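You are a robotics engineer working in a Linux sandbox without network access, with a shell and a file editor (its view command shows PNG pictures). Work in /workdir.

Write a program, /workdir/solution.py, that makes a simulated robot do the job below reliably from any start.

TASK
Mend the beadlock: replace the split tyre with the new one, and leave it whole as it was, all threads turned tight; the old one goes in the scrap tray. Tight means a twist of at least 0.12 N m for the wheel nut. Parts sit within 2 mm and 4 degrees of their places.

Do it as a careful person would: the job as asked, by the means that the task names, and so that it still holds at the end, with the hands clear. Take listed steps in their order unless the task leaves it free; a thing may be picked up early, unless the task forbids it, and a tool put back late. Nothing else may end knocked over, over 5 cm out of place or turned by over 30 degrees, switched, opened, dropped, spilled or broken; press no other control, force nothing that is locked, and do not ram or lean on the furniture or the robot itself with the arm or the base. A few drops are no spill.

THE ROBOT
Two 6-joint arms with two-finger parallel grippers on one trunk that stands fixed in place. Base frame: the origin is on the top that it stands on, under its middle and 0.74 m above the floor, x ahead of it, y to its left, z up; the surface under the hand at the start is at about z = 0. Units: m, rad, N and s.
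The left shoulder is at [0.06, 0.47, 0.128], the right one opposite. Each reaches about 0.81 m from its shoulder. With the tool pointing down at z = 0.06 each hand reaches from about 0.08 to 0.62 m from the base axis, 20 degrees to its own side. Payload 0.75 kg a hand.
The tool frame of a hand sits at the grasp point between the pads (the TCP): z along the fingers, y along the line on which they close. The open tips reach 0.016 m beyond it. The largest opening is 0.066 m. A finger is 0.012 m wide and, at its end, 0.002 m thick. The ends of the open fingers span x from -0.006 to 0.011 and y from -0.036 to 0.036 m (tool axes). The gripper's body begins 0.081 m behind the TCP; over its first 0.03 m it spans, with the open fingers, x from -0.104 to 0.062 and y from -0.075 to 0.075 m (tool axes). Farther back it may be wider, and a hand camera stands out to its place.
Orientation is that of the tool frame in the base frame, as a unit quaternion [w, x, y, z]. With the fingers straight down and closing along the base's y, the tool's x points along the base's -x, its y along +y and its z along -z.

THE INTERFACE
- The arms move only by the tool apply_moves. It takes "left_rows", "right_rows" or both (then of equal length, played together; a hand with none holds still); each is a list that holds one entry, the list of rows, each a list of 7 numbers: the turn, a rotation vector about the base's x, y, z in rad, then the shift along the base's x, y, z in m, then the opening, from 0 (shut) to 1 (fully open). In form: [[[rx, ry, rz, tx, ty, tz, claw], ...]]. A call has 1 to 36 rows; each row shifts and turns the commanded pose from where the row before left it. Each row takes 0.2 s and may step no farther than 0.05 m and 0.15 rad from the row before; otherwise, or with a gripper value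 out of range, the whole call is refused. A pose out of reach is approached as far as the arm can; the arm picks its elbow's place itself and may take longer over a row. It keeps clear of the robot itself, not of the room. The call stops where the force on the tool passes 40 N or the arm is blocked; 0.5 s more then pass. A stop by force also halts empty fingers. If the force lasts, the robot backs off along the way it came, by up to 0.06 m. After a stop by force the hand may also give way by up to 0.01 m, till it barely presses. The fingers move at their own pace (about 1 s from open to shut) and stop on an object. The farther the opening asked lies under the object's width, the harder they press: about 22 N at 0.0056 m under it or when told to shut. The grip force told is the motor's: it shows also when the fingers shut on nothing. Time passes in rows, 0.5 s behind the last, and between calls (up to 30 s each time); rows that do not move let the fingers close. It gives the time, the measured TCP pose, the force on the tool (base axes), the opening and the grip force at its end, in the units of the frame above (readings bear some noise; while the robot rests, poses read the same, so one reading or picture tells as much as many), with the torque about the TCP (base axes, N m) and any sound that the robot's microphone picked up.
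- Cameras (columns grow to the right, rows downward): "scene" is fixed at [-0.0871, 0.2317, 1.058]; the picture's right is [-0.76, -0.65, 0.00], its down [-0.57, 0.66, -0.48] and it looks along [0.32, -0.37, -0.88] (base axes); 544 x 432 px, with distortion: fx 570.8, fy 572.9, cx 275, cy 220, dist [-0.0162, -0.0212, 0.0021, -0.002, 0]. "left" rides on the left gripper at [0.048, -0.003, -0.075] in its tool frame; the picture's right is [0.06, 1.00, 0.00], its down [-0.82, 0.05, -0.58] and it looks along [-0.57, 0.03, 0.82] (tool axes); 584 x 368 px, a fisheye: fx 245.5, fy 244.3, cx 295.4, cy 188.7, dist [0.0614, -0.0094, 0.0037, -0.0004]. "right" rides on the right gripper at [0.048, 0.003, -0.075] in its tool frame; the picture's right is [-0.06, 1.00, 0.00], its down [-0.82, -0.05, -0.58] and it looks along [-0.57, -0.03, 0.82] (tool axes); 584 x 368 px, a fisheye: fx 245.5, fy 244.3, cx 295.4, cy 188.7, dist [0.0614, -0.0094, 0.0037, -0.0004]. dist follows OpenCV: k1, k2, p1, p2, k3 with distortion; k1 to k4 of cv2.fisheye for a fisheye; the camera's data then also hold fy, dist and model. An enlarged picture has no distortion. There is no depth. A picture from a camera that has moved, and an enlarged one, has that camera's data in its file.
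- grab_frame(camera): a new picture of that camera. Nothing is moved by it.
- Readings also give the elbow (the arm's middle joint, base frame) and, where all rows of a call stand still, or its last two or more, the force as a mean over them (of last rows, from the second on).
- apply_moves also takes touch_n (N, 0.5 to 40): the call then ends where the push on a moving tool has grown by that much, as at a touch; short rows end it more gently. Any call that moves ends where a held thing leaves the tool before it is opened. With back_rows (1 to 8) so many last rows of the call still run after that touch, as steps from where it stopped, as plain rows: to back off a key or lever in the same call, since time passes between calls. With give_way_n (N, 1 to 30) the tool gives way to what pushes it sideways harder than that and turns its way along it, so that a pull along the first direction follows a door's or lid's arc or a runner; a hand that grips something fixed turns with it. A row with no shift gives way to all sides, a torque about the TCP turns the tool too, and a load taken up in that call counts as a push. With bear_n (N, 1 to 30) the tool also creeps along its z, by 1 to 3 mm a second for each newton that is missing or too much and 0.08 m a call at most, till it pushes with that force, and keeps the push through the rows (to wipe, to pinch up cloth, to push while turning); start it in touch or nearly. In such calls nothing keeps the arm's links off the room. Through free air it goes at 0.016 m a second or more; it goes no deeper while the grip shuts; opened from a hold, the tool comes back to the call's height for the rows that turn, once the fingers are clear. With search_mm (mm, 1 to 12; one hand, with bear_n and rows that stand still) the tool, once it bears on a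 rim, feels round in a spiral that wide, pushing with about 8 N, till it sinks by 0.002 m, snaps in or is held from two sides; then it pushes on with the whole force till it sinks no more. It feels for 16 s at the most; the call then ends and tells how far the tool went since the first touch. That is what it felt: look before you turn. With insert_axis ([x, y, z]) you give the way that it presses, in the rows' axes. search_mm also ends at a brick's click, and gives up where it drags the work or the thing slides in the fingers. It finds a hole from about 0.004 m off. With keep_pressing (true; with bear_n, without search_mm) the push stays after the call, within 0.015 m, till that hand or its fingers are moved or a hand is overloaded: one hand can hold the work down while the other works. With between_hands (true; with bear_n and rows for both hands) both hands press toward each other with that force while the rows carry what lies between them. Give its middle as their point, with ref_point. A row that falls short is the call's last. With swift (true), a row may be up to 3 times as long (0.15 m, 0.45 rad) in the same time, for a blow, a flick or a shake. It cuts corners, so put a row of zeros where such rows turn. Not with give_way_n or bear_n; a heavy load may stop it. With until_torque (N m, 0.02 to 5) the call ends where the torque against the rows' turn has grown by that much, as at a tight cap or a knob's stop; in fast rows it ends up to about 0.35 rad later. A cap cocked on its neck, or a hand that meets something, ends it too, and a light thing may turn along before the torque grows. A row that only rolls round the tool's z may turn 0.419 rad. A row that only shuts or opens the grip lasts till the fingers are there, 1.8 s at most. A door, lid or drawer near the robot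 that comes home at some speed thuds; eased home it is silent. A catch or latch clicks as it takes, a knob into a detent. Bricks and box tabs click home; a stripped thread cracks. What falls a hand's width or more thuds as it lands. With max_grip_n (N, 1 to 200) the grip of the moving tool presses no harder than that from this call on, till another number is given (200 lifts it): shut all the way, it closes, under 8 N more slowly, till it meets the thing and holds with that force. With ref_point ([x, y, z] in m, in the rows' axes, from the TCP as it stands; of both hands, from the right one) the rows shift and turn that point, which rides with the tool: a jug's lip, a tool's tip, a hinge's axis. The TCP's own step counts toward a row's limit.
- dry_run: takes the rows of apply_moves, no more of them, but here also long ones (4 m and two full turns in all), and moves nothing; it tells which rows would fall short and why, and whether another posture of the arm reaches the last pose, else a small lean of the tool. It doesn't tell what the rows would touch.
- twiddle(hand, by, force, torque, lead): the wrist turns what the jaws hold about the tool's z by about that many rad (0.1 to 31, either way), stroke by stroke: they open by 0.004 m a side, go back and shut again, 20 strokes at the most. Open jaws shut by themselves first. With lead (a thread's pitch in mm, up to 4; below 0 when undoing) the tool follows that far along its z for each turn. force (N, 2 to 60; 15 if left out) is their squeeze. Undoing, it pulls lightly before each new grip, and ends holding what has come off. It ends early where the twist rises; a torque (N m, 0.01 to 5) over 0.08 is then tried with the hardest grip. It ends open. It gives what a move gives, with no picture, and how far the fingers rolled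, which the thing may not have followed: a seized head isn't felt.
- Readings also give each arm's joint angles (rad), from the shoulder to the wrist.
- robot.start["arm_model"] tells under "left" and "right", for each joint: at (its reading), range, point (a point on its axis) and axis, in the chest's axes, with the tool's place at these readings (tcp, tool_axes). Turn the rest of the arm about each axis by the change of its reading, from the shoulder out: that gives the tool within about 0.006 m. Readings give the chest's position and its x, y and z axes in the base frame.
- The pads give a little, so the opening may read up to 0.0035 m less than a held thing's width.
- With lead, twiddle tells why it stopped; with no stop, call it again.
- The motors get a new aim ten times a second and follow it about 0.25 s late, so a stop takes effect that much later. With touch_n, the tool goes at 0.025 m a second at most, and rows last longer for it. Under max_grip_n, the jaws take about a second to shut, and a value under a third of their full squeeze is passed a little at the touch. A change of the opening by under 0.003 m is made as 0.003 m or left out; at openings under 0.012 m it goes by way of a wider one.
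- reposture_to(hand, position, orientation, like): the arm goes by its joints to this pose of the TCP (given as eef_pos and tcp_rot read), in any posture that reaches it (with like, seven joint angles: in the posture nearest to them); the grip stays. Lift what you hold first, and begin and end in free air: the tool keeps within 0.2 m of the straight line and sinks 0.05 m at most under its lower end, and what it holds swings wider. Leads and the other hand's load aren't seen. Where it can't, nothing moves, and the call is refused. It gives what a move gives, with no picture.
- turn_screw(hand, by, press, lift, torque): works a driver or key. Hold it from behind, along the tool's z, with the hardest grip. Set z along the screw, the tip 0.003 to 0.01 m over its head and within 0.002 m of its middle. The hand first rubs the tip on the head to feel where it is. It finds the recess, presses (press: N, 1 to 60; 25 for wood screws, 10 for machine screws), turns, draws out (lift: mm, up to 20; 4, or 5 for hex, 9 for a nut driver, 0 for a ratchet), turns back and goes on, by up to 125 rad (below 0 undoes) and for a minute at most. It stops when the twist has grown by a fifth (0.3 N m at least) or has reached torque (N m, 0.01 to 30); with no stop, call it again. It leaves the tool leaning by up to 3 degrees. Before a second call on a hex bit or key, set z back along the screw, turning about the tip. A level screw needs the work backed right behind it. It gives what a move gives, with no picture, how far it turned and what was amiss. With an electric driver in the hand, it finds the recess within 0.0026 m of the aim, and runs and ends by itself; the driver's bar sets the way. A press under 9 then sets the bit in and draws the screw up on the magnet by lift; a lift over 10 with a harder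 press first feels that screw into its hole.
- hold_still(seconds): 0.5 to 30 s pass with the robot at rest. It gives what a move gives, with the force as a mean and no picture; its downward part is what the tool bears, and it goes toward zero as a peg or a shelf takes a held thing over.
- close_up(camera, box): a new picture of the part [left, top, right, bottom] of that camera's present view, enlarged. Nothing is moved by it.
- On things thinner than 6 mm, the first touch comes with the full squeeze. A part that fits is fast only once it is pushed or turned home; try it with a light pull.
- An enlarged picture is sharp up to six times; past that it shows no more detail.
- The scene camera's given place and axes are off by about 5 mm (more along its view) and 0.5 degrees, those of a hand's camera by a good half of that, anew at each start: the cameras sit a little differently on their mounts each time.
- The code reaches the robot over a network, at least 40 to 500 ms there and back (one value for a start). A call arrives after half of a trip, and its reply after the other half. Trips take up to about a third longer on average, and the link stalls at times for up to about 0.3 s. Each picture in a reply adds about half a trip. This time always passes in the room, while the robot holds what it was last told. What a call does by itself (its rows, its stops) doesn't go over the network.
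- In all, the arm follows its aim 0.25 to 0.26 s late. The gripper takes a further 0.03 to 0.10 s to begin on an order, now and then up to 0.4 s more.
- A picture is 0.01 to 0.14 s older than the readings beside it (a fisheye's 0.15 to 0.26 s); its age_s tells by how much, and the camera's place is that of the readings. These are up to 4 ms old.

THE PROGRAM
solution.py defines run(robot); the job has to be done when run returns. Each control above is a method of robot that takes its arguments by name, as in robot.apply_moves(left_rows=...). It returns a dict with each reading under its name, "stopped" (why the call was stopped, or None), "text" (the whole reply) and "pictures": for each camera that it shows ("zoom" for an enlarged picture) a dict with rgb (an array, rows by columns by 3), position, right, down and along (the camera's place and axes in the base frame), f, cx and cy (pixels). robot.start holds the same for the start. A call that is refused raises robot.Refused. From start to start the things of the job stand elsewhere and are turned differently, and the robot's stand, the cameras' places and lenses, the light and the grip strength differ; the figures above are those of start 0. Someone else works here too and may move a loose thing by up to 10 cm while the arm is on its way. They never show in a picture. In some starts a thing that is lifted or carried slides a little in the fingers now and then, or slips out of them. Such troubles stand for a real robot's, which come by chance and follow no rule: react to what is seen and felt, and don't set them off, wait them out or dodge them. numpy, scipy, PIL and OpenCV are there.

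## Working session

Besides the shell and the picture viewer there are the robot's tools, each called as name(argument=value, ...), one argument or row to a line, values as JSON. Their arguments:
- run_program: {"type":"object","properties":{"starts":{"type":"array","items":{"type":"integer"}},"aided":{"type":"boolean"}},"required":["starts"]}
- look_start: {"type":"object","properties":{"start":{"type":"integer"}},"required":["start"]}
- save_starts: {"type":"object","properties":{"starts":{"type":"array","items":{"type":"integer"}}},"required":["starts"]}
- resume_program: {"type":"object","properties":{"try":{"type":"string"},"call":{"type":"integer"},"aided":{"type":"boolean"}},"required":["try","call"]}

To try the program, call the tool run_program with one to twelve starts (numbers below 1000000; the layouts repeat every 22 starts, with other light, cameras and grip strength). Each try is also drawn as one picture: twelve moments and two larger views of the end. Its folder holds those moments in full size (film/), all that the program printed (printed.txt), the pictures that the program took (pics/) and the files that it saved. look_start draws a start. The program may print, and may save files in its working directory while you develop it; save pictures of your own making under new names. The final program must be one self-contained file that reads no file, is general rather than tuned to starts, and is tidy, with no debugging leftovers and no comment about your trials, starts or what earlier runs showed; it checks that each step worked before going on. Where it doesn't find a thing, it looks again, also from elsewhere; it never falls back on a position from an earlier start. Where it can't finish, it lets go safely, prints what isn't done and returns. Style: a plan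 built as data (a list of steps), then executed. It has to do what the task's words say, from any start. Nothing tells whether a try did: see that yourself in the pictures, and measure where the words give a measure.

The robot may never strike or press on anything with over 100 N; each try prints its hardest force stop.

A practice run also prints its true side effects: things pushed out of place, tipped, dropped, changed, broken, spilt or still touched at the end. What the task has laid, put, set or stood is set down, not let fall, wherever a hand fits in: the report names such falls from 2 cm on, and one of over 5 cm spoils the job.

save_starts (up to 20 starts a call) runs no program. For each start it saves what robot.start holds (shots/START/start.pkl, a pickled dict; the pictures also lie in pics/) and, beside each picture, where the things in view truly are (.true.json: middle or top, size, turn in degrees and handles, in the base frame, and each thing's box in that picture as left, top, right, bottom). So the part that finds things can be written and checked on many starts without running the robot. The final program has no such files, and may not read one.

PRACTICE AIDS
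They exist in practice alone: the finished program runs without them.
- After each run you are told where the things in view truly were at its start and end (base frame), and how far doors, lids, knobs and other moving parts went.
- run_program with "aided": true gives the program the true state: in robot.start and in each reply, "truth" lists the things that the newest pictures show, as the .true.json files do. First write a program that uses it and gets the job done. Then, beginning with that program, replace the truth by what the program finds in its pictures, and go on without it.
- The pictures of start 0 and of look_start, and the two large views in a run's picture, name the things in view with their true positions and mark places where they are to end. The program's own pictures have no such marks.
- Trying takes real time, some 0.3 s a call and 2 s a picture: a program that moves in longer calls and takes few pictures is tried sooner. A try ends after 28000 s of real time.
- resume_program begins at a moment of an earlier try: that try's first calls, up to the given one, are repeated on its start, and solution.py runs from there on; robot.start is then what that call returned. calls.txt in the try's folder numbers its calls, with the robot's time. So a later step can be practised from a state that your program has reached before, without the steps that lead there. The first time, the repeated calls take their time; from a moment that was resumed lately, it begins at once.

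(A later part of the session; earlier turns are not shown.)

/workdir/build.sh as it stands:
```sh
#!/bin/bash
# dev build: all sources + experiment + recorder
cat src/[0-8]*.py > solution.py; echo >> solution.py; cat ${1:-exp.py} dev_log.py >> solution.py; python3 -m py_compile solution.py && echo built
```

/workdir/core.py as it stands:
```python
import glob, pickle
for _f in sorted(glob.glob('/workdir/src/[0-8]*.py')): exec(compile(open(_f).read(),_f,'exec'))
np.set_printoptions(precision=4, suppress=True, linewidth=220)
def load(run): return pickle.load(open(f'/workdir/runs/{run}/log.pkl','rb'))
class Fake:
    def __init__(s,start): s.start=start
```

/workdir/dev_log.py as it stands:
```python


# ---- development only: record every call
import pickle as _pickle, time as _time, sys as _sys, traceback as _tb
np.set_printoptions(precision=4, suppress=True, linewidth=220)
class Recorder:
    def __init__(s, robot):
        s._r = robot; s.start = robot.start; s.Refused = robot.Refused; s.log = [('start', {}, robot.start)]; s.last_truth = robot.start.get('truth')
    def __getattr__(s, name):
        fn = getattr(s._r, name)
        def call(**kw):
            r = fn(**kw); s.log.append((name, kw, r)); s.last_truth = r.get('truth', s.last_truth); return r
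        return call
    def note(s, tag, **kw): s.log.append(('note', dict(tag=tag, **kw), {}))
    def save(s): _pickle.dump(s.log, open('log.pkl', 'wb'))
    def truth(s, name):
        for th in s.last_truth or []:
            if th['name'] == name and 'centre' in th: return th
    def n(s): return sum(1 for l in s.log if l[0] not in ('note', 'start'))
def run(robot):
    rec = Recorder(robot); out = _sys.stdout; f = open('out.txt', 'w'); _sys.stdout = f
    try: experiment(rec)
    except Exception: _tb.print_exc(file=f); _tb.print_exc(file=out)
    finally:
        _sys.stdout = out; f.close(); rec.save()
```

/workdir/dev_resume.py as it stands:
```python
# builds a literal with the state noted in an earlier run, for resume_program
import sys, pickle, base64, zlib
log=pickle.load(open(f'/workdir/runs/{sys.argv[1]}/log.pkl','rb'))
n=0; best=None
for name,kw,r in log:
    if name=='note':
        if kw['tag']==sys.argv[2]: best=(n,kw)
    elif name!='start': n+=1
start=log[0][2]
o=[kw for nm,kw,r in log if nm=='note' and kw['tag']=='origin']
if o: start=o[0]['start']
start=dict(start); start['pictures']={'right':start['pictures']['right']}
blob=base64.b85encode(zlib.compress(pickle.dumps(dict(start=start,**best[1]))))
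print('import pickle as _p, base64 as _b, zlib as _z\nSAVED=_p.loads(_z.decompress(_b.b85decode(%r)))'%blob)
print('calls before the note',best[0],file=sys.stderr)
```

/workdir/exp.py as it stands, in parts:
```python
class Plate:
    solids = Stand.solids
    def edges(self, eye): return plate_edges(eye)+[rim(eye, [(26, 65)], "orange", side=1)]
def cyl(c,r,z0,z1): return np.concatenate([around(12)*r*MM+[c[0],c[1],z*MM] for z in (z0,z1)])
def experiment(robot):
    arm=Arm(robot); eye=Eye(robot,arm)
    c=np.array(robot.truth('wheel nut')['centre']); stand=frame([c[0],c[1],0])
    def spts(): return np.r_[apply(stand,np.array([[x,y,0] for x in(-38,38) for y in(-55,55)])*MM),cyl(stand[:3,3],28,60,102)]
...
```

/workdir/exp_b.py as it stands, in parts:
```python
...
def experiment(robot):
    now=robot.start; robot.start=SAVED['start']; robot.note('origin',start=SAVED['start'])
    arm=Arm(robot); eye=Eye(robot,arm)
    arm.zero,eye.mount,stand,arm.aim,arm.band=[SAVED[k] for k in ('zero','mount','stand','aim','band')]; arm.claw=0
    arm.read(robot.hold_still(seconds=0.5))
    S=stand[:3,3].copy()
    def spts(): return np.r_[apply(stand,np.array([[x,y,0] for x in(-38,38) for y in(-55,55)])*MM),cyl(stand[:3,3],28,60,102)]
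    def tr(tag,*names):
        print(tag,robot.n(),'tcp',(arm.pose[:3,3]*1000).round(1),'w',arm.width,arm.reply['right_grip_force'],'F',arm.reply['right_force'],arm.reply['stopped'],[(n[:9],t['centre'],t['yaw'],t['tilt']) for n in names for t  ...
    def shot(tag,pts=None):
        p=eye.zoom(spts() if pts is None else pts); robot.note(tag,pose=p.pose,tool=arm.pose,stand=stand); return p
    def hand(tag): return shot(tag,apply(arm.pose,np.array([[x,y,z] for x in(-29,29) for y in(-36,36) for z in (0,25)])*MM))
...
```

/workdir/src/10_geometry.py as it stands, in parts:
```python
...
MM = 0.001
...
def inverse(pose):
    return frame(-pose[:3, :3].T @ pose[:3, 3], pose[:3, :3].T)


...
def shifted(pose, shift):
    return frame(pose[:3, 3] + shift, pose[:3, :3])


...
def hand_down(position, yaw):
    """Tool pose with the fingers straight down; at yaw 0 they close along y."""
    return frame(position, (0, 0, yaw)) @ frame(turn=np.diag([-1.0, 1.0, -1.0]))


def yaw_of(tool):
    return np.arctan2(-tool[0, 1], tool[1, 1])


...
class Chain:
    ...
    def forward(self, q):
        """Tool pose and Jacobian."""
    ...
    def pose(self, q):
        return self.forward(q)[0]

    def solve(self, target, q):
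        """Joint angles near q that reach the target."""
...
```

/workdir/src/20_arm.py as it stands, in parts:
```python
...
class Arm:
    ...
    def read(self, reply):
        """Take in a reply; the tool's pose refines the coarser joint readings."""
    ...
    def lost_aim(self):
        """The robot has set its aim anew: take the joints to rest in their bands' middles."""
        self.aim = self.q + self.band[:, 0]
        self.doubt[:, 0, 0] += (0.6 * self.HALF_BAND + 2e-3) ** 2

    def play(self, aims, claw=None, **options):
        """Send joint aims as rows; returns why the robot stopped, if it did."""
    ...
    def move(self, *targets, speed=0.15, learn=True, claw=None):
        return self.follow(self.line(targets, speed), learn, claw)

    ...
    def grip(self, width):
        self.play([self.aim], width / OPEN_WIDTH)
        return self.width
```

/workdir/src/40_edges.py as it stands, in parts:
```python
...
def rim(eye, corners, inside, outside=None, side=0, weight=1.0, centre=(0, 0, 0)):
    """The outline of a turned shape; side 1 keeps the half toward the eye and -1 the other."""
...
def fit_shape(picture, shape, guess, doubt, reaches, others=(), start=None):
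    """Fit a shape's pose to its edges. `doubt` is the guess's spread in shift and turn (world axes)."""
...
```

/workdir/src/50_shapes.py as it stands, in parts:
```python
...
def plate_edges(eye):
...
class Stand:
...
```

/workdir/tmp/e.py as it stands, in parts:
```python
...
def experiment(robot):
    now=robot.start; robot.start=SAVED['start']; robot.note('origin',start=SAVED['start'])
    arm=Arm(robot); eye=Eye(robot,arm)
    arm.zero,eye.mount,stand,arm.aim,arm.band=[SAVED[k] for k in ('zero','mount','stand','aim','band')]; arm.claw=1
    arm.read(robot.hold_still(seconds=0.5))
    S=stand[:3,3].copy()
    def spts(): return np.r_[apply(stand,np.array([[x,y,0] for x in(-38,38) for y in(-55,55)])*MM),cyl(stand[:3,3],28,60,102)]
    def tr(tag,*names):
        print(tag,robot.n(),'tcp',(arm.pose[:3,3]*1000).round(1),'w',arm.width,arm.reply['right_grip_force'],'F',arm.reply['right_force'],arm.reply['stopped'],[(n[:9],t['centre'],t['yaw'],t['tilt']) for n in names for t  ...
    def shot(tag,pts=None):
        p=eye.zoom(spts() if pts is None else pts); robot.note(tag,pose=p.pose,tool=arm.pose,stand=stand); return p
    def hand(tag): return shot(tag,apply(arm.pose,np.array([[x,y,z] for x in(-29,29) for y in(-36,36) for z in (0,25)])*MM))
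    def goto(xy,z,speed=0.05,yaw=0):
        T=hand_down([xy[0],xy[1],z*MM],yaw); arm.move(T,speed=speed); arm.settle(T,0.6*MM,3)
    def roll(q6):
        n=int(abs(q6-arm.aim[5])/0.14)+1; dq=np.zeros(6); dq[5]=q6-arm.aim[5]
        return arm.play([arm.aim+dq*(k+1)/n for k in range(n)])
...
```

View /workdir/tmp/a.png

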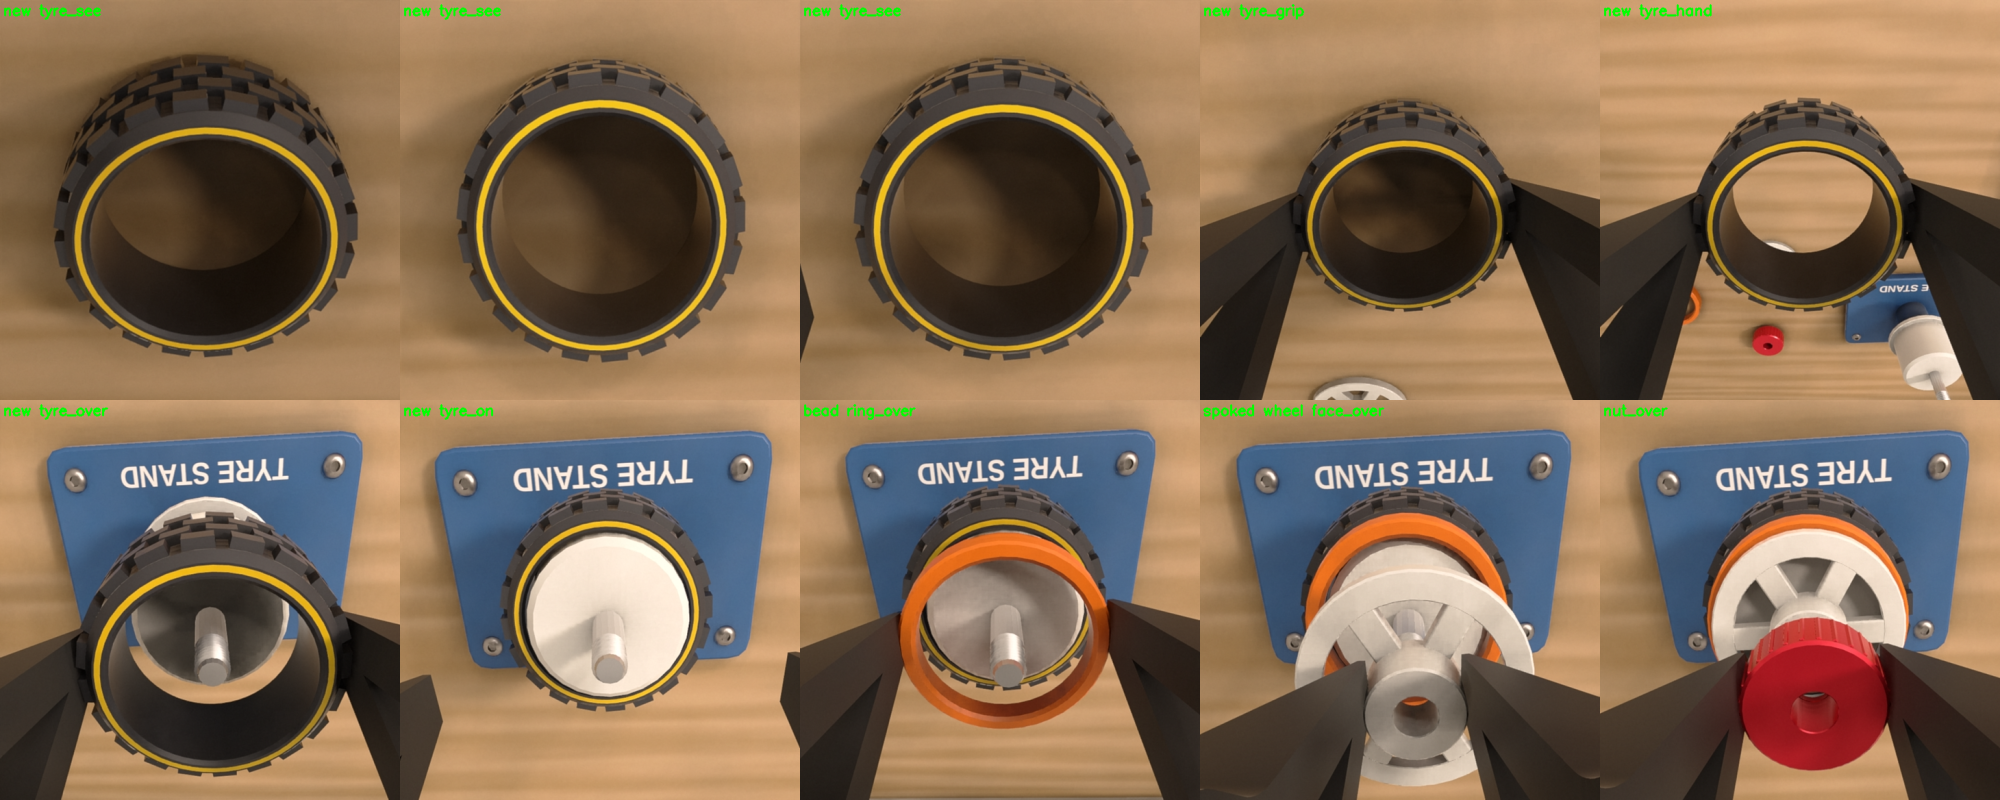

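```bash
cd /workdir && python3 dev_resume.py 014_start0 state > tmp/saved.py; tail -1 runs/014_start0/calls.txt; python3 - <<'EOF'
s=open('exp_b.py').read()
a=s.index("    def roll(q6):")
s='''class Plate:
    solids = Stand.solids
    def edges(self, eye): return plate_edges(eye)+[rim(eye, [(26, 65)], "orange", side=1)]
class Nut:
    solids=[(0,14,0,14.4)]
    def edges(self,eye): return [rim(eye,[(13.95,0),(13.95,14.4)],"red")]
'''+s[:a]+'''    def roll(q6,rise=0,step=0.14,**kw):
        n=int(abs(q6-arm.aim[5])/step)+1
        J=arm.chain.forward(arm.q)[1]; dq=np.linalg.solve(J,[0,0,rise,0,0,0]); dq[5]=q6-arm.aim[5]
        return arm.play([arm.aim+dq*(k+1)/n for k in range(n)],**kw)
    nz=[103*MM]
    def look(tag):
        p=shot(tag); f=fit_shape(p,Plate(),stand,[.004,.004,.004,.02,.02,.02],(15,8,4,3))
        g=fit_shape(p,Nut(),shifted(f.pose,(0,0,nz[0])),[3e-3,3e-3,.01,1e-5,1e-5,1e-5],(30,15,8,4,3)); r=(inverse(f.pose)@g.pose)[:3,3]; nz[0]=r[2]
        T=stand@inverse(f.pose)@arm.pose; t=robot.truth('wheel nut'); print(tag,robot.n(),'vis',(T[:3,3]*1000).round(1),'nut',(r*1000).round(2),g.count,t['centre'],t['yaw'],t['tilt'],'F',arm.reply['right_force'],arm.reply['right_ft_torque'][2],'q6 %.3f lag %.3f'%(arm.q[5],arm.aim[5]-arm.q[5]),arm.reply['stopped'],arm.reply.get('sound')); return r
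    roll(-2.6); yaw=yaw_of(arm.pose); r=look('rolled')
    xy=arm.pose[:2,3]-r[:2]; dz=arm.pose[2,3]-r[2]
    for z in (99,96,94,92):
        T=hand_down([*xy,z*MM+dz],yaw); arm.move(T,speed=0.02,learn=z>95); look('down %d'%z)
    for k in range(12):
        z0=nz[0]
        if z0>88.3*MM: roll(2.6,-1*MM,until_torque=0.15); look('stroke')
        else:
            for q6 in np.arange(-2.2,2.7,0.4):
                if roll(q6,-0.08*MM,0.05,until_torque=0.15): break
                look('  slow')
                if arm.aim[5]-arm.q[5]>0.015: break
            else: q6=None
            if q6 is not None:
                look('  stop')
                for i in range(8): roll(arm.aim[5]+0.01); look('   more')
                break
        arm.grip(40*MM); roll(-2.6); goto(S,nz[0]/MM+18.5,yaw=yaw); arm.grip(0)
    print(arm.reply['text'][-400:])
    arm.grip(40*MM); goto(S,150,yaw=yaw_of(arm.pose)); look('end')
'''
open('exp_d.py','w').write(s)
EOF
cat tmp/saved.py exp_d.py > tmp/e.py; ./build.sh tmp/e.py
```

```text
622 1073.0 s close_up
builtcalls before the note 245
```

resume_program(
  try="014_start0",
  call=622,
  aided=true,
)

```text
start 0: the program ran to its end; ended at 1431 s after 190 calls; force stops 0; side effects: none; picture: runs/015_start0/film.png
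truly, at the start (base frame, m): new tyre middle [0.179, -0.24, 0.013], turned -150.0 degrees; bead ring middle [0.347, -0.15, 0.069], turned -90.0 degrees; spoked wheel face middle [0.347, -0.15, 0.08], turned -90.0 degrees; wheel nut middle [0.347, -0.15, 0.094], turned -90.0 degrees; split tyre middle [0.347, -0.15, 0.052], turned -90.0 degrees; scrap tray top [0.226, -0.016, 0.004], turned -92.0 degrees; white plug middle [0.339, 0.429, 0.005], turned -90.0 degrees; blue plug middle [0.339, 0.371, 0.006], turned -90.0 degrees; blue lead middle [0.242, 0.345, 0.003]; blue plug middle [0.339, 0.319, 0.006], turned -90.0 degrees; wiring chart middle [0.606, 0.48, 0.133], turned -90.0 degrees; red plug middle [0.339, 0.261, 0.006], turned -90.0 degrees; red lead middle [0.242, 0.235, 0.003]; red plug middle [0.339, 0.209, 0.006], turned -90.0 degrees; wheel leaflet middle [0.602, -0.112, 0.133], turned -92.0 degrees; scrap tray middle [0.226, -0.016, 0.015], turned -92.0 degrees
truly, at the end (base frame, m): new tyre middle [0.347, -0.15, 0.052], turned -150.0 degrees; bead ring middle [0.347, -0.15, 0.069], turned -97.0 degrees; spoked wheel face middle [0.347, -0.15, 0.08], turned -96.0 degrees; wheel nut middle [0.347, -0.15, 0.094], turned 84.0 degrees; split tyre middle [0.229, -0.016, 0.017], turned -90.0 degrees; scrap tray top [0.226, -0.016, 0.004], turned -92.0 degrees; scrap tray middle [0.226, -0.016, 0.015], turned -92.0 degrees; wheel leaflet middle [0.602, -0.112, 0.133], turned -92.0 degrees; white plug middle [0.339, 0.429, 0.005], turned -90.0 degrees; blue plug middle [0.339, 0.371, 0.006], turned -90.0 degrees; blue lead middle [0.242, 0.345, 0.003]; blue plug middle [0.339, 0.319, 0.006], turned -90.0 degrees; red plug middle [0.339, 0.209,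 0.006], turned -90.0 degrees; wiring chart middle [0.606, 0.48, 0.133], turned -90.0 degrees; red plug middle [0.339, 0.261, 0.006], turned -90.0 degrees; red lead middle [0.242, 0.235, 0.003]
```

```bash
cd /workdir && cat runs/015_start0/out.txt | cut -c1-220; cat runs/015_start0/printed.txt | head
```

```text
rolled 3 vis [ 352.4 -154.7  126.1] nut [ -0.23  -1.5  101.78] 29 [0.349, -0.151, 0.112] 111.0 1 F [-1.0, -1.2, 0.5] -0.02 q6 -2.590 lag -0.010 None None
down 99 5 vis [ 352.1 -155.3  126.5] nut [ -0.43  -2.07 102.35] 29 [0.348, -0.152, 0.112] 111.0 1 F [-3.6, -4.4, 0.3] -0.04 q6 -2.591 lag -0.003 None None
down 96 7 vis [ 353.  -152.2  122. ] nut [ 0.53  1.39 97.72] 25 [0.349, -0.149, 0.108] 110.0 1 F [-0.6, -1.1, 1.7] 0.01 q6 -2.581 lag -0.012 None None
down 94 9 vis [ 351.5 -153.2  115.7] nut [-1.79  0.05 91.69] 27 [0.347, -0.15, 0.102] 111.0 0 F [-0.8, -0.6, 0.9] 0.01 q6 -2.591 lag -0.007 None None
down 92 11 vis [ 351.5 -153.2  115.7] nut [-1.77  0.08 91.72] 28 [0.347, -0.15, 0.102] 111.0 0 F [-3.0, -2.4, 4.6] 0.0 q6 -2.591 lag -0.007 None None
stroke 14 vis [ 351.9 -154.   114.2] nut [-0.14 -1.46 90.4 ] 26 [0.347, -0.15, 0.101] 173.0 0 F [-6.2, -7.6, -4.9] 0.03 q6 2.610 lag -0.010 None None
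stroke 25 vis [ 351.6 -155.2  107.6] nut [-0.19 -1.41 89.65] 31 [0.347, -0.15, 0.1] -119.0 0 F [-7.0, -7.7, -5.7] 0.06 q6 2.602 lag -0.002 None None
stroke 36 vis [ 351.7 -154.5  107.4] nut [-0.2  -1.43 88.61] 30 [0.347, -0.15, 0.099] -54.0 0 F [-3.8, -2.2, -4.2] 0.01 q6 2.615 lag -0.015 None None
stroke 47 vis [ 351.9 -153.8  106.5] nut [-0.21 -1.48 87.55] 30 [0.347, -0.15, 0.098] 9.0 0 F [-1.0, -3.2, -4.9] 0.03 q6 2.615 lag -0.015 None None
  slow 57 vis [ 352.3 -153.2  105.8] nut [-1.96  1.17 87.67] 28 [0.347, -0.15, 0.098] -13.0 0 F [2.8, 3.3, -0.8] 0.05 q6 -2.193 lag -0.007 None None
  slow 59 vis [ 352.4 -153.3  105.5] nut [-1.54  1.84 87.56] 31 [0.347, -0.15, 0.097] -36.0 0 F [0.8, 1.6, -0.7] 0.01 q6 -1.796 lag -0.004 None None
  slow 61 vis [ 352.4 -153.4  105.3] nut [-1.04  2.5  87.26] 18 [0.347, -0.15, 0.097] -58.0 0 F [1.8, 1.4, -0.2] 0.04 q6 -1.399 lag -0.001 None None
  slow 63 vis [ 352.6 -153.1  104.9] nut [ 0.18  3.2  86.57] 23 [0.347, -0.15, 0.097] -81.0 0 F [3.5, 4.9, 1.3] 0.05 q6 -1.000 lag 0.000 None None
  slow 65 vis [ 352.7 -153.3  104.9] nut [ 1.05  3.01 86.67] 29 [0.347, -0.15, 0.097] -104.0 0 F [3.2, 3.0, -0.5] 0.03 q6 -0.603 lag 0.003 None None
  slow 67 vis [ 352.6 -153.5  105. ] nut [ 1.84  2.48 86.86] 30 [0.347, -0.15, 0.097] -127.0 0 F [6.9, 6.5, 4.9] 0.06 q6 -0.200 lag -0.000 None None
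  slow 69 vis [ 352.5 -153.6  105.3] nut [ 2.46  1.74 87.06] 29 [0.347, -0.15, 0.097] -149.0 0 F [5.6, 6.7, 6.0] 0.06 q6 0.196 lag 0.004 None None
  slow 71 vis [ 352.5 -153.6  105.3] nut [ 2.91  0.82 86.89] 28 [0.347, -0.15, 0.097] -173.0 0 F [2.5, 3.6, 0.1] 0.01 q6 0.603 lag -0.003 None None
  slow 73 vis [ 352.4 -153.7  105.1] nut [ 2.81  0.01 86.79] 29 [0.347, -0.15, 0.097] 165.0 0 F [2.2, 4.4, -0.2] 0.06 q6 1.006 lag -0.006 None None
  slow 75 vis [ 352.2 -153.6  104.8] nut [ 2.25 -0.94 86.57] 30 [0.347, -0.15, 0.097] 141.0 0 F [2.3, 4.2, 0.1] 0.03 q6 1.411 lag -0.011 None None
  slow 77 vis [ 352.1 -153.6  104.7] nut [ 1.51 -1.4  86.57] 32 [0.347, -0.15, 0.097] 119.0 0 F [-2.5, -1.8, -4.9] 0.01 q6 1.808 lag -0.008 None None
  slow 79 vis [ 352.1 -153.5  104.8] nut [ 0.64 -1.55 86.71] 29 [0.347, -0.15, 0.097] 96.0 0 F [0.1, -0.6, -3.5] 0.02 q6 2.216 lag -0.016 None None
  slow 81 vis [ 352.  -153.5  104.8] nut [-0.2  -1.51 86.53] 29 [0.347, -0.15, 0.097] 73.0 0 F [0.0, -0.7, -5.5] 0.0 q6 2.609 lag -0.009 None None
  slow 91 vis [ 350.8 -152.8  104.9] nut [-1.88  1.05 86.73] 28 [0.347, -0.15, 0.097] 53.0 0 F [6.5, 6.8, 2.4] 0.07 q6 -2.196 lag -0.004 None None
  slow 93 vis [ 351.2 -152.5  104.7] nut [-1.53  1.72 86.64] 30 [0.347, -0.15, 0.096] 30.0 0 F [2.2, 2.9, -0.3] 0.06 q6 -1.803 lag 0.003 None None
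  slow 95 vis [ 351.7 -152.   104.5] nut [-0.97  2.47 86.25] 22 [0.347, -0.15, 0.096] 7.0 0 F [6.9, 8.8, 4.4] 0.01 q6 -1.404 lag 0.004 None None
  slow 97 vis [ 352.4 -151.6  104. ] nut [ 0.12  3.08 85.63] 22 [0.347, -0.15, 0.096] -16.0 0 F [4.8, 7.1, 0.5] 0.02 q6 -1.009 lag 0.009 None None
  slow 99 vis [ 353.  -151.8  104.1] nut [ 1.01  2.97 85.64] 31 [0.347, -0.15, 0.096] -39.0 0 F [6.2, 5.7, -0.3] 0.04 q6 -0.609 lag 0.009 None None
  slow 101 vis [ 353.6 -152.3  104.3] nut [ 1.82  2.41 85.9 ] 30 [0.347, -0.15, 0.096] -62.0 0 F [6.5, 6.6, 1.6] 0.03 q6 -0.205 lag 0.005 None None
  slow 103 vis [ 353.9 -152.9  104.4] nut [ 2.38  1.68 85.99] 30 [0.347, -0.15, 0.096] -85.0 0 F [9.4, 7.5, 5.4] 0.06 q6 0.196 lag 0.004 None None
  slow 105 vis [ 354.  -153.5  104.4] nut [ 2.71  0.74 86.01] 28 [0.347, -0.15, 0.096] -108.0 0 F [4.8, 3.1, 0.5] 0.0 q6 0.600 lag 0.000 None None
  slow 107 vis [ 353.8 -154.1  104.3] nut [ 2.58 -0.05 85.91] 28 [0.347, -0.15, 0.096] -131.0 0 F [6.7, 7.3, 3.9] 0.04 q6 0.999 lag 0.001 None None
  slow 109 vis [ 353.3 -154.5  104. ] nut [ 2.12 -0.85 85.62] 28 [0.347, -0.15, 0.096] -154.0 0 F [5.8, 6.0, 0.2] 0.03 q6 1.410 lag -0.010 None None
  slow 111 vis [ 352.8 -154.8  103.9] nut [ 1.44 -1.38 85.56] 31 [0.347, -0.15, 0.096] -176.0 0 F [0.4, -1.0, -2.8] -0.02 q6 1.806 lag -0.006 None None
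  slow 113 vis [ 352.2 -154.8  104. ] nut [ 0.61 -1.53 85.68] 31 [0.347, -0.15, 0.096] 160.0 0 F [-0.3, -1.0, -3.3] 0.0 q6 2.211 lag -0.011 None None
  slow 115 vis [ 351.8 -154.8  103.9] nut [-0.18 -1.52 85.48] 30 [0.347, -0.15, 0.096] 138.0 0 F [0.3, -0.8, -1.2] 0.08 q6 2.603 lag -0.003 None None
  slow 125 vis [ 352.  -153.1  103.1] nut [-1.9   1.16 85.75] 27 [0.347, -0.15, 0.096] 115.0 0 F [1.3, 1.8, 0.9] 0.01 q6 -2.199 lag -0.001 None None
  slow 127 vis [ 352.2 -153.1  102.9] nut [-1.66  1.8  85.49] 28 [0.347, -0.15, 0.095] 92.0 0 F [6.4, 4.6, -0.3] 0.04 q6 -1.802 lag 0.002 None None
  slow 129 vis [ 352.4 -153.   102.7] nut [-1.02  2.62 85.07] 19 [0.347, -0.15, 0.095] 69.0 0 F [7.4, 7.2, 4.5] 0.0 q6 -1.407 lag 0.007 None None
  slow 131 vis [ 352.6 -152.8  102.3] nut [ 0.13  3.17 84.52] 23 [0.347, -0.15, 0.095] 46.0 0 F [7.4, 7.3, 3.2] 0.05 q6 -1.007 lag 0.007 None None
  slow 133 vis [ 352.8 -152.9  102.2] nut [ 1.02  3.   84.62] 31 [0.347, -0.15, 0.095] 23.0 0 F [6.7, 7.0, 4.7] 0.11 q6 -0.608 lag 0.008 None None
  slow 135 vis [ 352.8 -153.2  102.5] nut [ 1.92  2.48 84.78] 33 [0.347, -0.15, 0.095] 0.0 0 F [6.3, 7.5, 0.7] 0.02 q6 -0.203 lag 0.003 None None
  slow 137 vis [ 352.8 -153.5  102.5] nut [ 2.47  1.69 84.89] 27 [0.347, -0.15, 0.095] -23.0 0 F [5.6, 5.8, 2.2] -0.01 q6 0.201 lag -0.001 None None
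  slow 139 vis [ 352.8 -153.5  102.6] nut [ 2.77  0.76 85.01] 26 [0.347, -0.15, 0.095] -46.0 0 F [5.8, 5.4, 0.7] 0.08 q6 0.601 lag -0.001 None None
  slow 141 vis [ 352.7 -153.7  102.5] nut [ 2.69 -0.2  84.75] 26 [0.347, -0.15, 0.095] -69.0 0 F [2.1, 2.5, -0.1] 0.0 q6 1.002 lag -0.002 None None
  slow 143 vis [ 352.5 -153.8  102.1] nut [ 2.23 -0.92 84.51] 28 [0.347, -0.15, 0.095] -92.0 0 F [2.1, 2.7, -0.2] 0.03 q6 1.412 lag -0.012 None None
  slow 145 vis [ 352.3 -153.8  102.1] nut [ 1.46 -1.36 84.62] 33 [0.347, -0.15, 0.095] -115.0 0 F [-1.3, -0.7, -5.7] 0.04 q6 1.808 lag -0.008 None None
  slow 147 vis [ 352.1 -153.8  102.3] nut [ 0.67 -1.63 84.59] 30 [0.347, -0.15, 0.095] -138.0 0 F [-3.7, -3.0, -9.3] 0.03 q6 2.209 lag -0.009 None None
  slow 149 vis [ 352.  -153.9  102.5] nut [-0.28 -1.58 84.39] 33 [0.347, -0.15, 0.095] -161.0 0 F [-1.8, -3.9, -7.4] -0.01 q6 2.606 lag -0.006 None None
  slow 159 vis [ 350.6 -152.6  103.3] nut [-1.82  1.17 84.63] 28 [0.347, -0.15, 0.094] 179.0 0 F [2.8, 3.2, 0.1] 0.04 q6 -2.203 lag 0.003 None None
  slow 161 vis [ 351.  -152.3  103.2] nut [-1.45  1.69 84.66] 32 [0.347, -0.15, 0.094] 156.0 0 F [6.8, 7.6, 4.9] 0.09 q6 -1.811 lag 0.011 None None
  slow 163 vis [ 351.5 -151.8  102.9] nut [-0.99  2.43 84.17] 19 [0.347, -0.15, 0.094] 133.0 0 F [7.1, 6.8, 3.4] 0.09 q6 -1.412 lag 0.012 None None
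  slow 165 vis [ 352.3 -151.4  102.4] nut [ 0.14  3.05 83.61] 23 [0.347, -0.15, 0.094] 110.0 0 F [9.1, 9.5, 5.0] 0.14 q6 -1.013 lag 0.013 None None
  slow 167 vis [ 353.1 -151.5  102.4] nut [ 1.07  3.02 83.59] 31 [0.347, -0.15, 0.094] 88.0 0 F [4.8, 6.6, 0.1] 0.15 q6 -0.617 lag 0.017 None None
  stop 168 vis [ 353.1 -151.5  102.4] nut [ 1.08  2.98 83.64] 31 [0.347, -0.15, 0.094] 88.0 0 F [4.8, 6.6, 0.1] 0.15 q6 -0.614 lag 0.014 None None
   more 170 vis [ 353.2 -151.6  102.5] nut [ 1.12  2.91 83.69] 30 [0.347, -0.15, 0.094] 87.0 0 F [7.9, 9.1, 1.0] 0.17 q6 -0.602 lag 0.012 None None
   more 172 vis [ 353.1 -151.6  102.4] nut [ 1.12  2.98 83.55] 30 [0.347, -0.15, 0.094] 87.0 0 F [3.1, 2.6, -0.1] 0.15 q6 -0.590 lag 0.010 None None
   more 174 vis [ 353.1 -151.6  102.4] nut [ 1.1   2.97 83.58] 28 [0.347, -0.15, 0.094] 86.0 0 F [7.6, 8.1, 0.5] 0.16 q6 -0.582 lag 0.012 None None
   more 176 vis [ 353.1 -151.6  102.4] nut [ 1.13  2.91 83.64] 30 [0.347, -0.15, 0.094] 86.0 0 F [8.2, 8.8, 0.7] 0.08 q6 -0.575 lag 0.015 None None
   more 178 vis [ 353.2 -151.6  102.4] nut [ 1.21  2.9  83.63] 33 [0.347, -0.15, 0.094] 85.0 0 F [3.2, 3.2, -0.9] 0.12 q6 -0.563 lag 0.013 None None
   more 180 vis [ 353.2 -151.7  102.5] nut [ 1.19  2.88 83.69] 33 [0.347, -0.15, 0.094] 85.0 0 F [3.7, 3.7, 0.2] 0.16 q6 -0.558 lag 0.018 None None
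   more 182 vis [ 353.2 -151.7  102.5] nut [ 1.21  2.92 83.59] 31 [0.347, -0.15, 0.094] 84.0 0 F [3.8, 4.3, 0.3] 0.13 q6 -0.548 lag 0.018 None None
   more 184 vis [ 353.2 -151.7  102.5] nut [ 1.22  2.91 83.6 ] 33 [0.347, -0.15, 0.094] 84.0 0 F [8.6, 9.2, 3.2] 0.16 q6 -0.535 lag 0.015 None None
3, 0.782, 0.024]
right_force: [8.6, 9.2, 3.2]
right_ft_torque: [-0.1, 0.31, 0.16]
right_gripper_width: 0.0267
right_grip_force: 22.2
right_joint angles: [0.82, 0.29, 0.0, 1.599, 0.051, 1.243, -0.541]
right_elbow: [0.157, -0.3658, 0.3982]
right joints allow a turn about the tool's z of: [3.491, -2.443]
chest position: [0.0, 0.0, 0.128]
chest axes: [[1.0, 0.0, 0.0], [0.0, 1.0, 0.0], [0.0, 0.0, 1.0]]
end 190 vis [ 351.7 -153.   148.6] nut [ 2.1   4.38 76.47] 18 [0.347, -0.15, 0.094] 84.0 0 F [-1.3, -1.6, -2.7] -0.01 q6 -0.527 lag 0.000 None None
```

```bash
cd /workdir && python3 - <<'EOF'
from core import *
L=load('015_start0')
# aim at call 184: rebuild from rows is not needed; use measured
print([kw['tag'] for n,kw,r in L if n=='note'][-3:])
EOF
cat > exp_e.py <<'EOF'
def experiment(robot):
    for k in range(45):
        r=robot.apply_moves(right_rows=[[[0,0,-0.02,0,0,0,0]]*3+[[0]*7]*3])
        p=robot.close_up(camera='right',box=[200,100,400,300]) if k%2==0 else None
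        print(k,'q6',r['right_joint angles'][6],'T',r['right_ft_torque'][2],r['stopped'],[l for l in r['text'].split('\n') if 'sound' in l or 'heard' in l],[(robot.truth(n) or {}).get('yaw') for n in ('wheel nut','spoked wheel face','bead ring','new tyre')] if p else '')
EOF
./build.sh exp_e.py
```

```text
['   more', '   more', 'end']
built
```

resume_program(
  try="015_start0",
  call=779,
  aided=true,
)

```text
start 0: the program ran to its end; ended at 1491 s after 68 calls; force stops 0; side effects: beadlock nut is still touched; picture: runs/016_start0/film.png
truly, at the start (base frame, m): new tyre middle [0.179, -0.24, 0.013], turned -150.0 degrees; bead ring middle [0.347, -0.15, 0.069], turned -90.0 degrees; spoked wheel face middle [0.347, -0.15, 0.08], turned -90.0 degrees; wheel nut middle [0.347, -0.15, 0.094], turned -90.0 degrees; split tyre middle [0.347, -0.15, 0.052], turned -90.0 degrees; scrap tray top [0.226, -0.016, 0.004], turned -92.0 degrees; white plug middle [0.339, 0.429, 0.005], turned -90.0 degrees; blue plug middle [0.339, 0.371, 0.006], turned -90.0 degrees; blue lead middle [0.242, 0.345, 0.003]; blue plug middle [0.339, 0.319, 0.006], turned -90.0 degrees; wiring chart middle [0.606, 0.48, 0.133], turned -90.0 degrees; red plug middle [0.339, 0.261, 0.006], turned -90.0 degrees; red lead middle [0.242, 0.235, 0.003]; red plug middle [0.339, 0.209, 0.006], turned -90.0 degrees; wheel leaflet middle [0.602, -0.112, 0.133], turned -92.0 degrees; scrap tray middle [0.226, -0.016, 0.015], turned -92.0 degrees
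truly, at the end (base frame, m): new tyre middle [0.347, -0.15, 0.052], turned -152.0 degrees; bead ring middle [0.346, -0.15, 0.069], turned -102.0 degrees; spoked wheel face middle [0.347, -0.15, 0.08], turned -105.0 degrees; wheel nut middle [0.347, -0.15, 0.094], turned 68.0 degrees; split tyre middle [0.229, -0.016, 0.017], turned -90.0 degrees; scrap tray top [0.226, -0.016, 0.004], turned -92.0 degrees; scrap tray middle [0.226, -0.016, 0.015], turned -92.0 degrees; wheel leaflet middle [0.602, -0.112, 0.133], turned -92.0 degrees; white plug middle [0.339, 0.429, 0.005], turned -90.0 degrees; blue plug middle [0.339, 0.371, 0.006], turned -90.0 degrees; blue lead middle [0.242, 0.345, 0.003]; blue plug middle [0.339, 0.319, 0.006], turned -90.0 degrees; red plug middle [0.339, 0.209, 0.006], turned -90.0 degrees; wiring chart middle [0.606, 0.48, 0.133], turned -90.0 degrees; red plug middle [0.339, 0.261, 0.006], turned -90.0 degrees; red lead middle [0.242, 0.235, 0.003]
```

```bash
cd /workdir && cat runs/016_start0/out.txt | cut -c1-160
```

```text
0 q6 -2.538 T 0.03 None [] [-161.0, -90.0, -94.0, -149.0]
1 q6 -2.477 T 0.03 None [] 
2 q6 -2.423 T 0.06 None [] [-167.0, -90.0, -94.0, -149.0]
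3 q6 -2.354 T 0.03 None [] 
4 q6 -2.299 T 0.01 None [] [-175.0, -90.0, -94.0, -149.0]
5 q6 -2.239 T 0.04 None [] 
6 q6 -2.185 T 0.01 None [] [179.0, -90.0, -94.0, -149.0]
7 q6 -2.122 T 0.07 None [] 
8 q6 -2.054 T 0.03 None [] [172.0, -90.0, -94.0, -149.0]
9 q6 -1.99 T 0.06 None [] 
10 q6 -1.936 T 0.06 None [] [165.0, -91.0, -94.0, -150.0]
11 q6 -1.876 T 0.07 None [] 
12 q6 -1.806 T 0.06 None [] [158.0, -91.0, -94.0, -150.0]
13 q6 -1.745 T 0.02 None [] 
14 q6 -1.686 T 0.08 None [] [151.0, -92.0, -94.0, -150.0]
15 q6 -1.623 T 0.09 None [] 
16 q6 -1.562 T 0.1 None [] [144.0, -92.0, -95.0, -150.0]
17 q6 -1.503 T 0.08 None [] 
18 q6 -1.436 T 0.05 None [] [137.0, -93.0, -95.0, -150.0]
19 q6 -1.377 T 0.09 None [] 
20 q6 -1.318 T 0.06 None [] [131.0, -93.0, -95.0, -150.0]
21 q6 -1.248 T 0.04 None [] 
22 q6 -1.189 T 0.07 None [] [124.0, -94.0, -96.0, -150.0]
23 q6 -1.133 T 0.07 None [] 
24 q6 -1.068 T 0.08 None [] [117.0, -95.0, -96.0, -150.0]
25 q6 -1.009 T 0.07 None [] 
26 q6 -0.942 T 0.08 None [] [110.0, -96.0, -97.0, -150.0]
27 q6 -0.881 T 0.06 None [] 
28 q6 -0.82 T 0.1 None [] [103.0, -97.0, -97.0, -151.0]
29 q6 -0.761 T 0.08 None [] 
30 q6 -0.693 T 0.11 None [] [97.0, -98.0, -98.0, -151.0]
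31 q6 -0.635 T 0.12 None [] 
32 q6 -0.576 T 0.14 None [] [90.0, -99.0, -99.0, -151.0]
33 q6 -0.504 T 0.1 None [] 
34 q6 -0.447 T 0.11 None [] [84.0, -100.0, -99.0, -151.0]
35 q6 -0.38 T 0.11 None [] 
36 q6 -0.326 T 0.13 None [] [77.0, -102.0, -100.0, -152.0]
37 q6 -0.267 T 0.15 None [] 
38 q6 -0.204 T 0.11 None [] [73.0, -103.0, -101.0, -152.0]
39 q6 -0.141 T 0.09 None [] 
40 q6 -0.082 T 0.14 None [] [70.0, -104.0, -102.0, -152.0]
41 q6 -0.023 T 0.11 None [] 
42 q6 0.044 T 0.03 None [] [70.0, -104.0, -102.0, -152.0]
43 q6 0.096 T 0.17 None [] 
44 q6 0.159 T 0.14 None [] [68.0, -105.0, -102.0, -152.0]
```

```bash
cd /workdir && python3 dev_resume.py 012_start0 cal > tmp/saved.py; sed -n 14,18p runs/012_start0/calls.txt; python3 - <<'EOF'
s=open('exp_d.py').read()
a=s.index("    nz=[103*MM]")
s=s[:a].replace("arm.zero,eye.mount,stand,arm.aim,arm.band=[SAVED[k] for k in ('zero','mount','stand','aim','band')]; arm.claw=0","arm.zero,eye.mount,stand=[SAVED[k] for k in ('zero','mount','stand')]; arm.claw=1").replace("    S=stand[:3,3].copy()","    S=stand[:3,3].copy(); arm.play([arm.q]); arm.lost_aim()")
open('exp_head.py','w').write(s)
s+='''    def yaws():
        shot('y'); return [(robot.truth(n) or {}).get('yaw') for n in ('wheel nut','spoked wheel face','bead ring')]
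    def sweep(total,n=10):
        T=[];L=[]
        for i in range(n): roll(arm.aim[5]+total/n,0,0.05); T.append(arm.reply['right_ft_torque'][2]); L.append(round((arm.aim[5]-arm.q[5])*1000))
        print('   T',T,'lag',L,'mean %.3f %.1f'%(np.mean(T[n//2:]),np.mean(L[n//2:])),'w',arm.width,yaws())
    arm.grip(40*MM); goto(S,125); print('free'); sweep(0.6); sweep(-0.6)
    for z in (89,85,81,78.5):
        arm.grip(40*MM); goto(S,z+16); print('tips',z,arm.pose[2,3]*1000-16,yaws()); arm.grip(0); sweep(0.8)
    sweep(-1.0,16); sweep(-1.0,16); sweep(1.0,16); sweep(1.0,16); sweep(0.5)
'''
open('exp_f.py','w').write(s)
EOF
cat tmp/saved.py exp_f.py > tmp/e.py; ./build.sh tmp/e.py
```

```text
14 27.2 s apply_moves
15 29.5 s apply_moves
16 31.4 s apply_moves
17 33.2 s apply_moves
18 35.1 s apply_moves
builtcalls before the note 12
```

resume_program(
  try="012_start0",
  call=12,
  aided=true,
)

```text
start 0: the program ran to its end; ended at 247 s after 176 calls; force stops 1, the hardest at 40 N; side effects: beadlock nut is still touched; picture: runs/017_start0/film.png
truly, at the start (base frame, m): new tyre middle [0.179, -0.24, 0.013], turned -150.0 degrees; bead ring middle [0.347, -0.15, 0.069], turned -90.0 degrees; spoked wheel face middle [0.347, -0.15, 0.08], turned -90.0 degrees; wheel nut middle [0.347, -0.15, 0.094], turned -90.0 degrees; split tyre middle [0.347, -0.15, 0.052], turned -90.0 degrees; scrap tray top [0.226, -0.016, 0.004], turned -92.0 degrees; white plug middle [0.339, 0.429, 0.005], turned -90.0 degrees; blue plug middle [0.339, 0.371, 0.006], turned -90.0 degrees; blue lead middle [0.242, 0.345, 0.003]; blue plug middle [0.339, 0.319, 0.006], turned -90.0 degrees; wiring chart middle [0.606, 0.48, 0.133], turned -90.0 degrees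; red plug middle [0.339, 0.261, 0.006], turned -90.0 degrees; red lead middle [0.242, 0.235, 0.003]; red plug middle [0.339, 0.209, 0.006], turned -90.0 degrees; wheel leaflet middle [0.602, -0.112, 0.133], turned -92.0 degrees; scrap tray middle [0.226, -0.016, 0.015], turned -92.0 degrees
truly, at the end (base frame, m): new tyre middle [0.179, -0.24, 0.013], turned -150.0 degrees; bead ring middle [0.347, -0.15, 0.069], turned -101.0 degrees; spoked wheel face middle [0.347, -0.15, 0.08], turned -99.0 degrees; wheel nut middle [0.347, -0.15, 0.094], turned -150.0 degrees; split tyre middle [0.347, -0.15, 0.052], turned -95.0 degrees; scrap tray top [0.226, -0.016, 0.004], turned -92.0 degrees; scrap tray middle [0.226, -0.016, 0.015], turned -92.0 degrees; wheel leaflet middle [0.602, -0.112, 0.133], turned -92.0 degrees; white plug middle [0.339, 0.429, 0.005], turned -90.0 degrees; blue plug middle [0.339, 0.371, 0.006], turned -90.0 degrees; blue lead middle [0.242, 0.345, 0.003]; blue plug middle [0.339, 0.319, 0.006], turned -90.0 degrees; red plug middle [0.339, 0.209, 0.006], turned -90.0 degrees; wiring chart middle [0.606, 0.48, 0.133], turned -90.0 degrees; red plug middle [0.339, 0.261, 0.006], turned -90.0 degrees; red lead middle [0.242, 0.235, 0.003]
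```

```bash
cd /workdir && cat runs/017_start0/out.txt | cut -c1-300
```

```text
free
   T [-0.01, 0.01, 0.09, 0.01, -0.05, 0.01, -0.02, 0.0, -0.01, -0.01] lag [4, 5, 9, 8, -2, 4, 3, -1, 2, -2] mean -0.006 1.2 w 0.0397 [-92.0, -82.0, -90.0]
   T [-0.06, -0.03, -0.07, -0.06, -0.02, 0.0, -0.05, 0.04, 0.0, -0.06] lag [-12, -6, -8, -8, -5, -2, -5, 0, 0, -4] mean -0.014 -2.2 w 0.0397 [-92.0, -82.0, -90.0]
tips 89 90.6667396615906 [-92.0, -82.0, -90.0]
   T [0.11, 0.13, 0.14, 0.12, 0.17, 0.18, 0.22, 0.16, 0.2, 0.15] lag [13, 16, 18, 17, 16, 16, 20, 11, 12, 13] mean 0.182 14.4 w 0.0267 [-127.0, -87.0, -93.0]
tips 85 83.6821424879658 [-127.0, -87.0, -93.0]
   T [0.19, 0.19, 0.2, 0.22, 0.29, 0.25, 0.27, 0.24, 0.1, 0.2] lag [23, 20, 17, 23, 19, 20, 16, 12, 3, 8] mean 0.212 11.8 w 0.0264 [-147.0, -91.0, -96.0]
tips 81 81.41651053576354 [-147.0, -91.0, -96.0]
   T [0.19, 0.33, 0.18, 0.13, 0.05, 0.23, 0.25, 0.23, 0.23, 0.18] lag [19, 27, 17, 13, 7, 11, 19, 17, 16, 7] mean 0.224 14.0 w 0.0264 [-152.0, -94.0, -98.0]
tips 78.5 78.97017896019041 [-152.0, -95.0, -98.0]
   T [0.1, 0.21, 0.24, 0.26, 0.12, 0.13, 0.16, 0.28, 0.28, 0.24] lag [16, 16, 20, 23, 16, 6, 15, 15, 13, 8] mean 0.218 11.4 w 0.0254 [-157.0, -97.0, -100.0]
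   T [-0.24, -0.15, -0.17, -0.25, -0.23, -0.29, -0.3, -0.26, -0.21, -0.11, -0.22, -0.26, -0.29, -0.25, -0.27, -0.24] lag [-29, -25, -23, -21, -27, -30, -27, -19, -16, -11, -18, -22, -22, -20, -16, -16] mean -0.231 -17.6 w 0.0248 [-138.0, -90.0, -95.0]
   T [-0.25, -0.24, -0.16, -0.21, -0.2, -0.12, -0.19, -0.18, -0.17, -0.19, -0.18, -0.15, -0.1, -0.14, -0.17, -0.13] lag [-13, -12, -6, -13, -9, -3, -8, -6, 1, -4, -1, -5, 6, 0, 3, -1] mean -0.154 -0.1 w 0.0248 [-81.0, -83.0, -90.0]
   T [0.08, 0.13, 0.15, 0.13, 0.11, 0.16, 0.11, 0.14, 0.17, 0.13, 0.18, 0.21, 0.22, 0.19, 0.24, 0.21] lag [25, 23, 27, 22, 22, 23, 28, 25, 32, 27, 23, 21, 27, 21, 28, 24] mean 0.194 25.4 w 0.0245 [-129.0, -89.0, -95.0]
   T [0.21, 0.21, 0.2, 0.25, 0.14, 0.19, 0.15, 0.24, 0.29, 0.23, 0.21, 0.21, 0.18, 0.16, 0.12, 0.22] lag [22, 23, 22, 23, 14, 14, 15, 22, 16, 17, 11, 8, 12, 5, 7, 10] mean 0.202 10.8 w 0.0245 [-144.0, -96.0, -99.0]
   T [0.24, 0.26, 0.27, 0.25, 0.19, 0.15, 0.14, 0.15, 0.22, 0.22] lag [15, 14, 14, 15, 8, 10, 5, 3, 5, 9] mean 0.176 6.4 w 0.0245 [-150.0, -99.0, -101.0]
```

```bash
cd /workdir && python3 dev_resume.py 014_start0 state > tmp/saved.py; sed -i 's/arm.play(\[arm.q\]); arm.lost_aim()/arm.aim=arm.q.copy()/' exp_head.py; python3 - <<'EOF'
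s=open('exp_head.py').read().replace("arm.claw=1","arm.claw=0")
s+='''    def yaws():
        shot('y'); return [(robot.truth(n) or {}).get('yaw') for n in ('wheel nut','spoked wheel face','bead ring')]
    def sweep(total,n=10):
        T=[];L=[]
        for i in range(n): roll(arm.aim[5]+total/n,0,0.05); T.append(arm.reply['right_ft_torque'][2]); L.append(round((arm.aim[5]-arm.q[5])*1000))
        print('   T',T,'mean %.3f'%(np.mean(T[n//2:])),'w',arm.width,'F',arm.reply['right_force'],yaws())
    for k in range(5): sweep(0.5)
    arm.grip(40*MM); goto(S,125,yaw=yaw_of(arm.pose)); roll(-1.0); print('free'); sweep(0.6,20); sweep(-0.6,20); yaw=yaw_of(arm.pose)
    for z in (89,86,83,80):
        arm.grip(40*MM); goto(S,z+16,yaw=yaw); print('tips',z,(arm.pose[:3,3]*1000-[*S[:2]*1000,16]).round(1),yaws()); arm.grip(0); sweep(0.5); sweep(0.5)
    for k in range(4): sweep(0.5)
'''
open('exp_f.py','w').write(s)
EOF
cat tmp/saved.py exp_f.py > tmp/e.py; ./build.sh tmp/e.py
```

```text
builtcalls before the note 245
```

resume_program(
  try="015_start0",
  call=779,
  aided=true,
)

```text
start 0: the program ran to its end; ended at 1691 s after 259 calls; force stops 0; side effects: beadlock nut is still touched; picture: runs/018_start0/film.png
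truly, at the start (base frame, m): new tyre middle [0.179, -0.24, 0.013], turned -150.0 degrees; bead ring middle [0.347, -0.15, 0.069], turned -90.0 degrees; spoked wheel face middle [0.347, -0.15, 0.08], turned -90.0 degrees; wheel nut middle [0.347, -0.15, 0.094], turned -90.0 degrees; split tyre middle [0.347, -0.15, 0.052], turned -90.0 degrees; scrap tray top [0.226, -0.016, 0.004], turned -92.0 degrees; white plug middle [0.339, 0.429, 0.005], turned -90.0 degrees; blue plug middle [0.339, 0.371, 0.006], turned -90.0 degrees; blue lead middle [0.242, 0.345, 0.003]; blue plug middle [0.339, 0.319, 0.006], turned -90.0 degrees; wiring chart middle [0.606, 0.48, 0.133], turned -90.0 degrees; red plug middle [0.339, 0.261, 0.006], turned -90.0 degrees; red lead middle [0.242, 0.235, 0.003]; red plug middle [0.339, 0.209, 0.006], turned -90.0 degrees; wheel leaflet middle [0.602, -0.112, 0.133], turned -92.0 degrees; scrap tray middle [0.226, -0.016, 0.015], turned -92.0 degrees
truly, at the end (base frame, m): new tyre middle [0.347, -0.15, 0.052], turned -160.0 degrees; bead ring middle [0.346, -0.149, 0.069], turned -118.0 degrees; spoked wheel face middle [0.348, -0.15, 0.08], turned -128.0 degrees; wheel nut middle [0.347, -0.15, 0.094], turned 22.0 degrees; split tyre middle [0.229, -0.016, 0.017], turned -90.0 degrees; scrap tray top [0.226, -0.016, 0.004], turned -92.0 degrees; scrap tray middle [0.226, -0.016, 0.015], turned -92.0 degrees; wheel leaflet middle [0.602, -0.112, 0.133], turned -92.0 degrees; white plug middle [0.339, 0.429, 0.005], turned -90.0 degrees; blue plug middle [0.339, 0.371, 0.006], turned -90.0 degrees; red plug middle [0.339, 0.209, 0.006], turned -90.0 degrees; blue lead middle [0.242, 0.345, 0.003]; blue plug middle [0.339, 0.319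, 0.006], turned -90.0 degrees; wiring chart middle [0.606, 0.48, 0.133], turned -90.0 degrees; red plug middle [0.339, 0.261, 0.006], turned -90.0 degrees; red lead middle [0.242, 0.235, 0.003]
```

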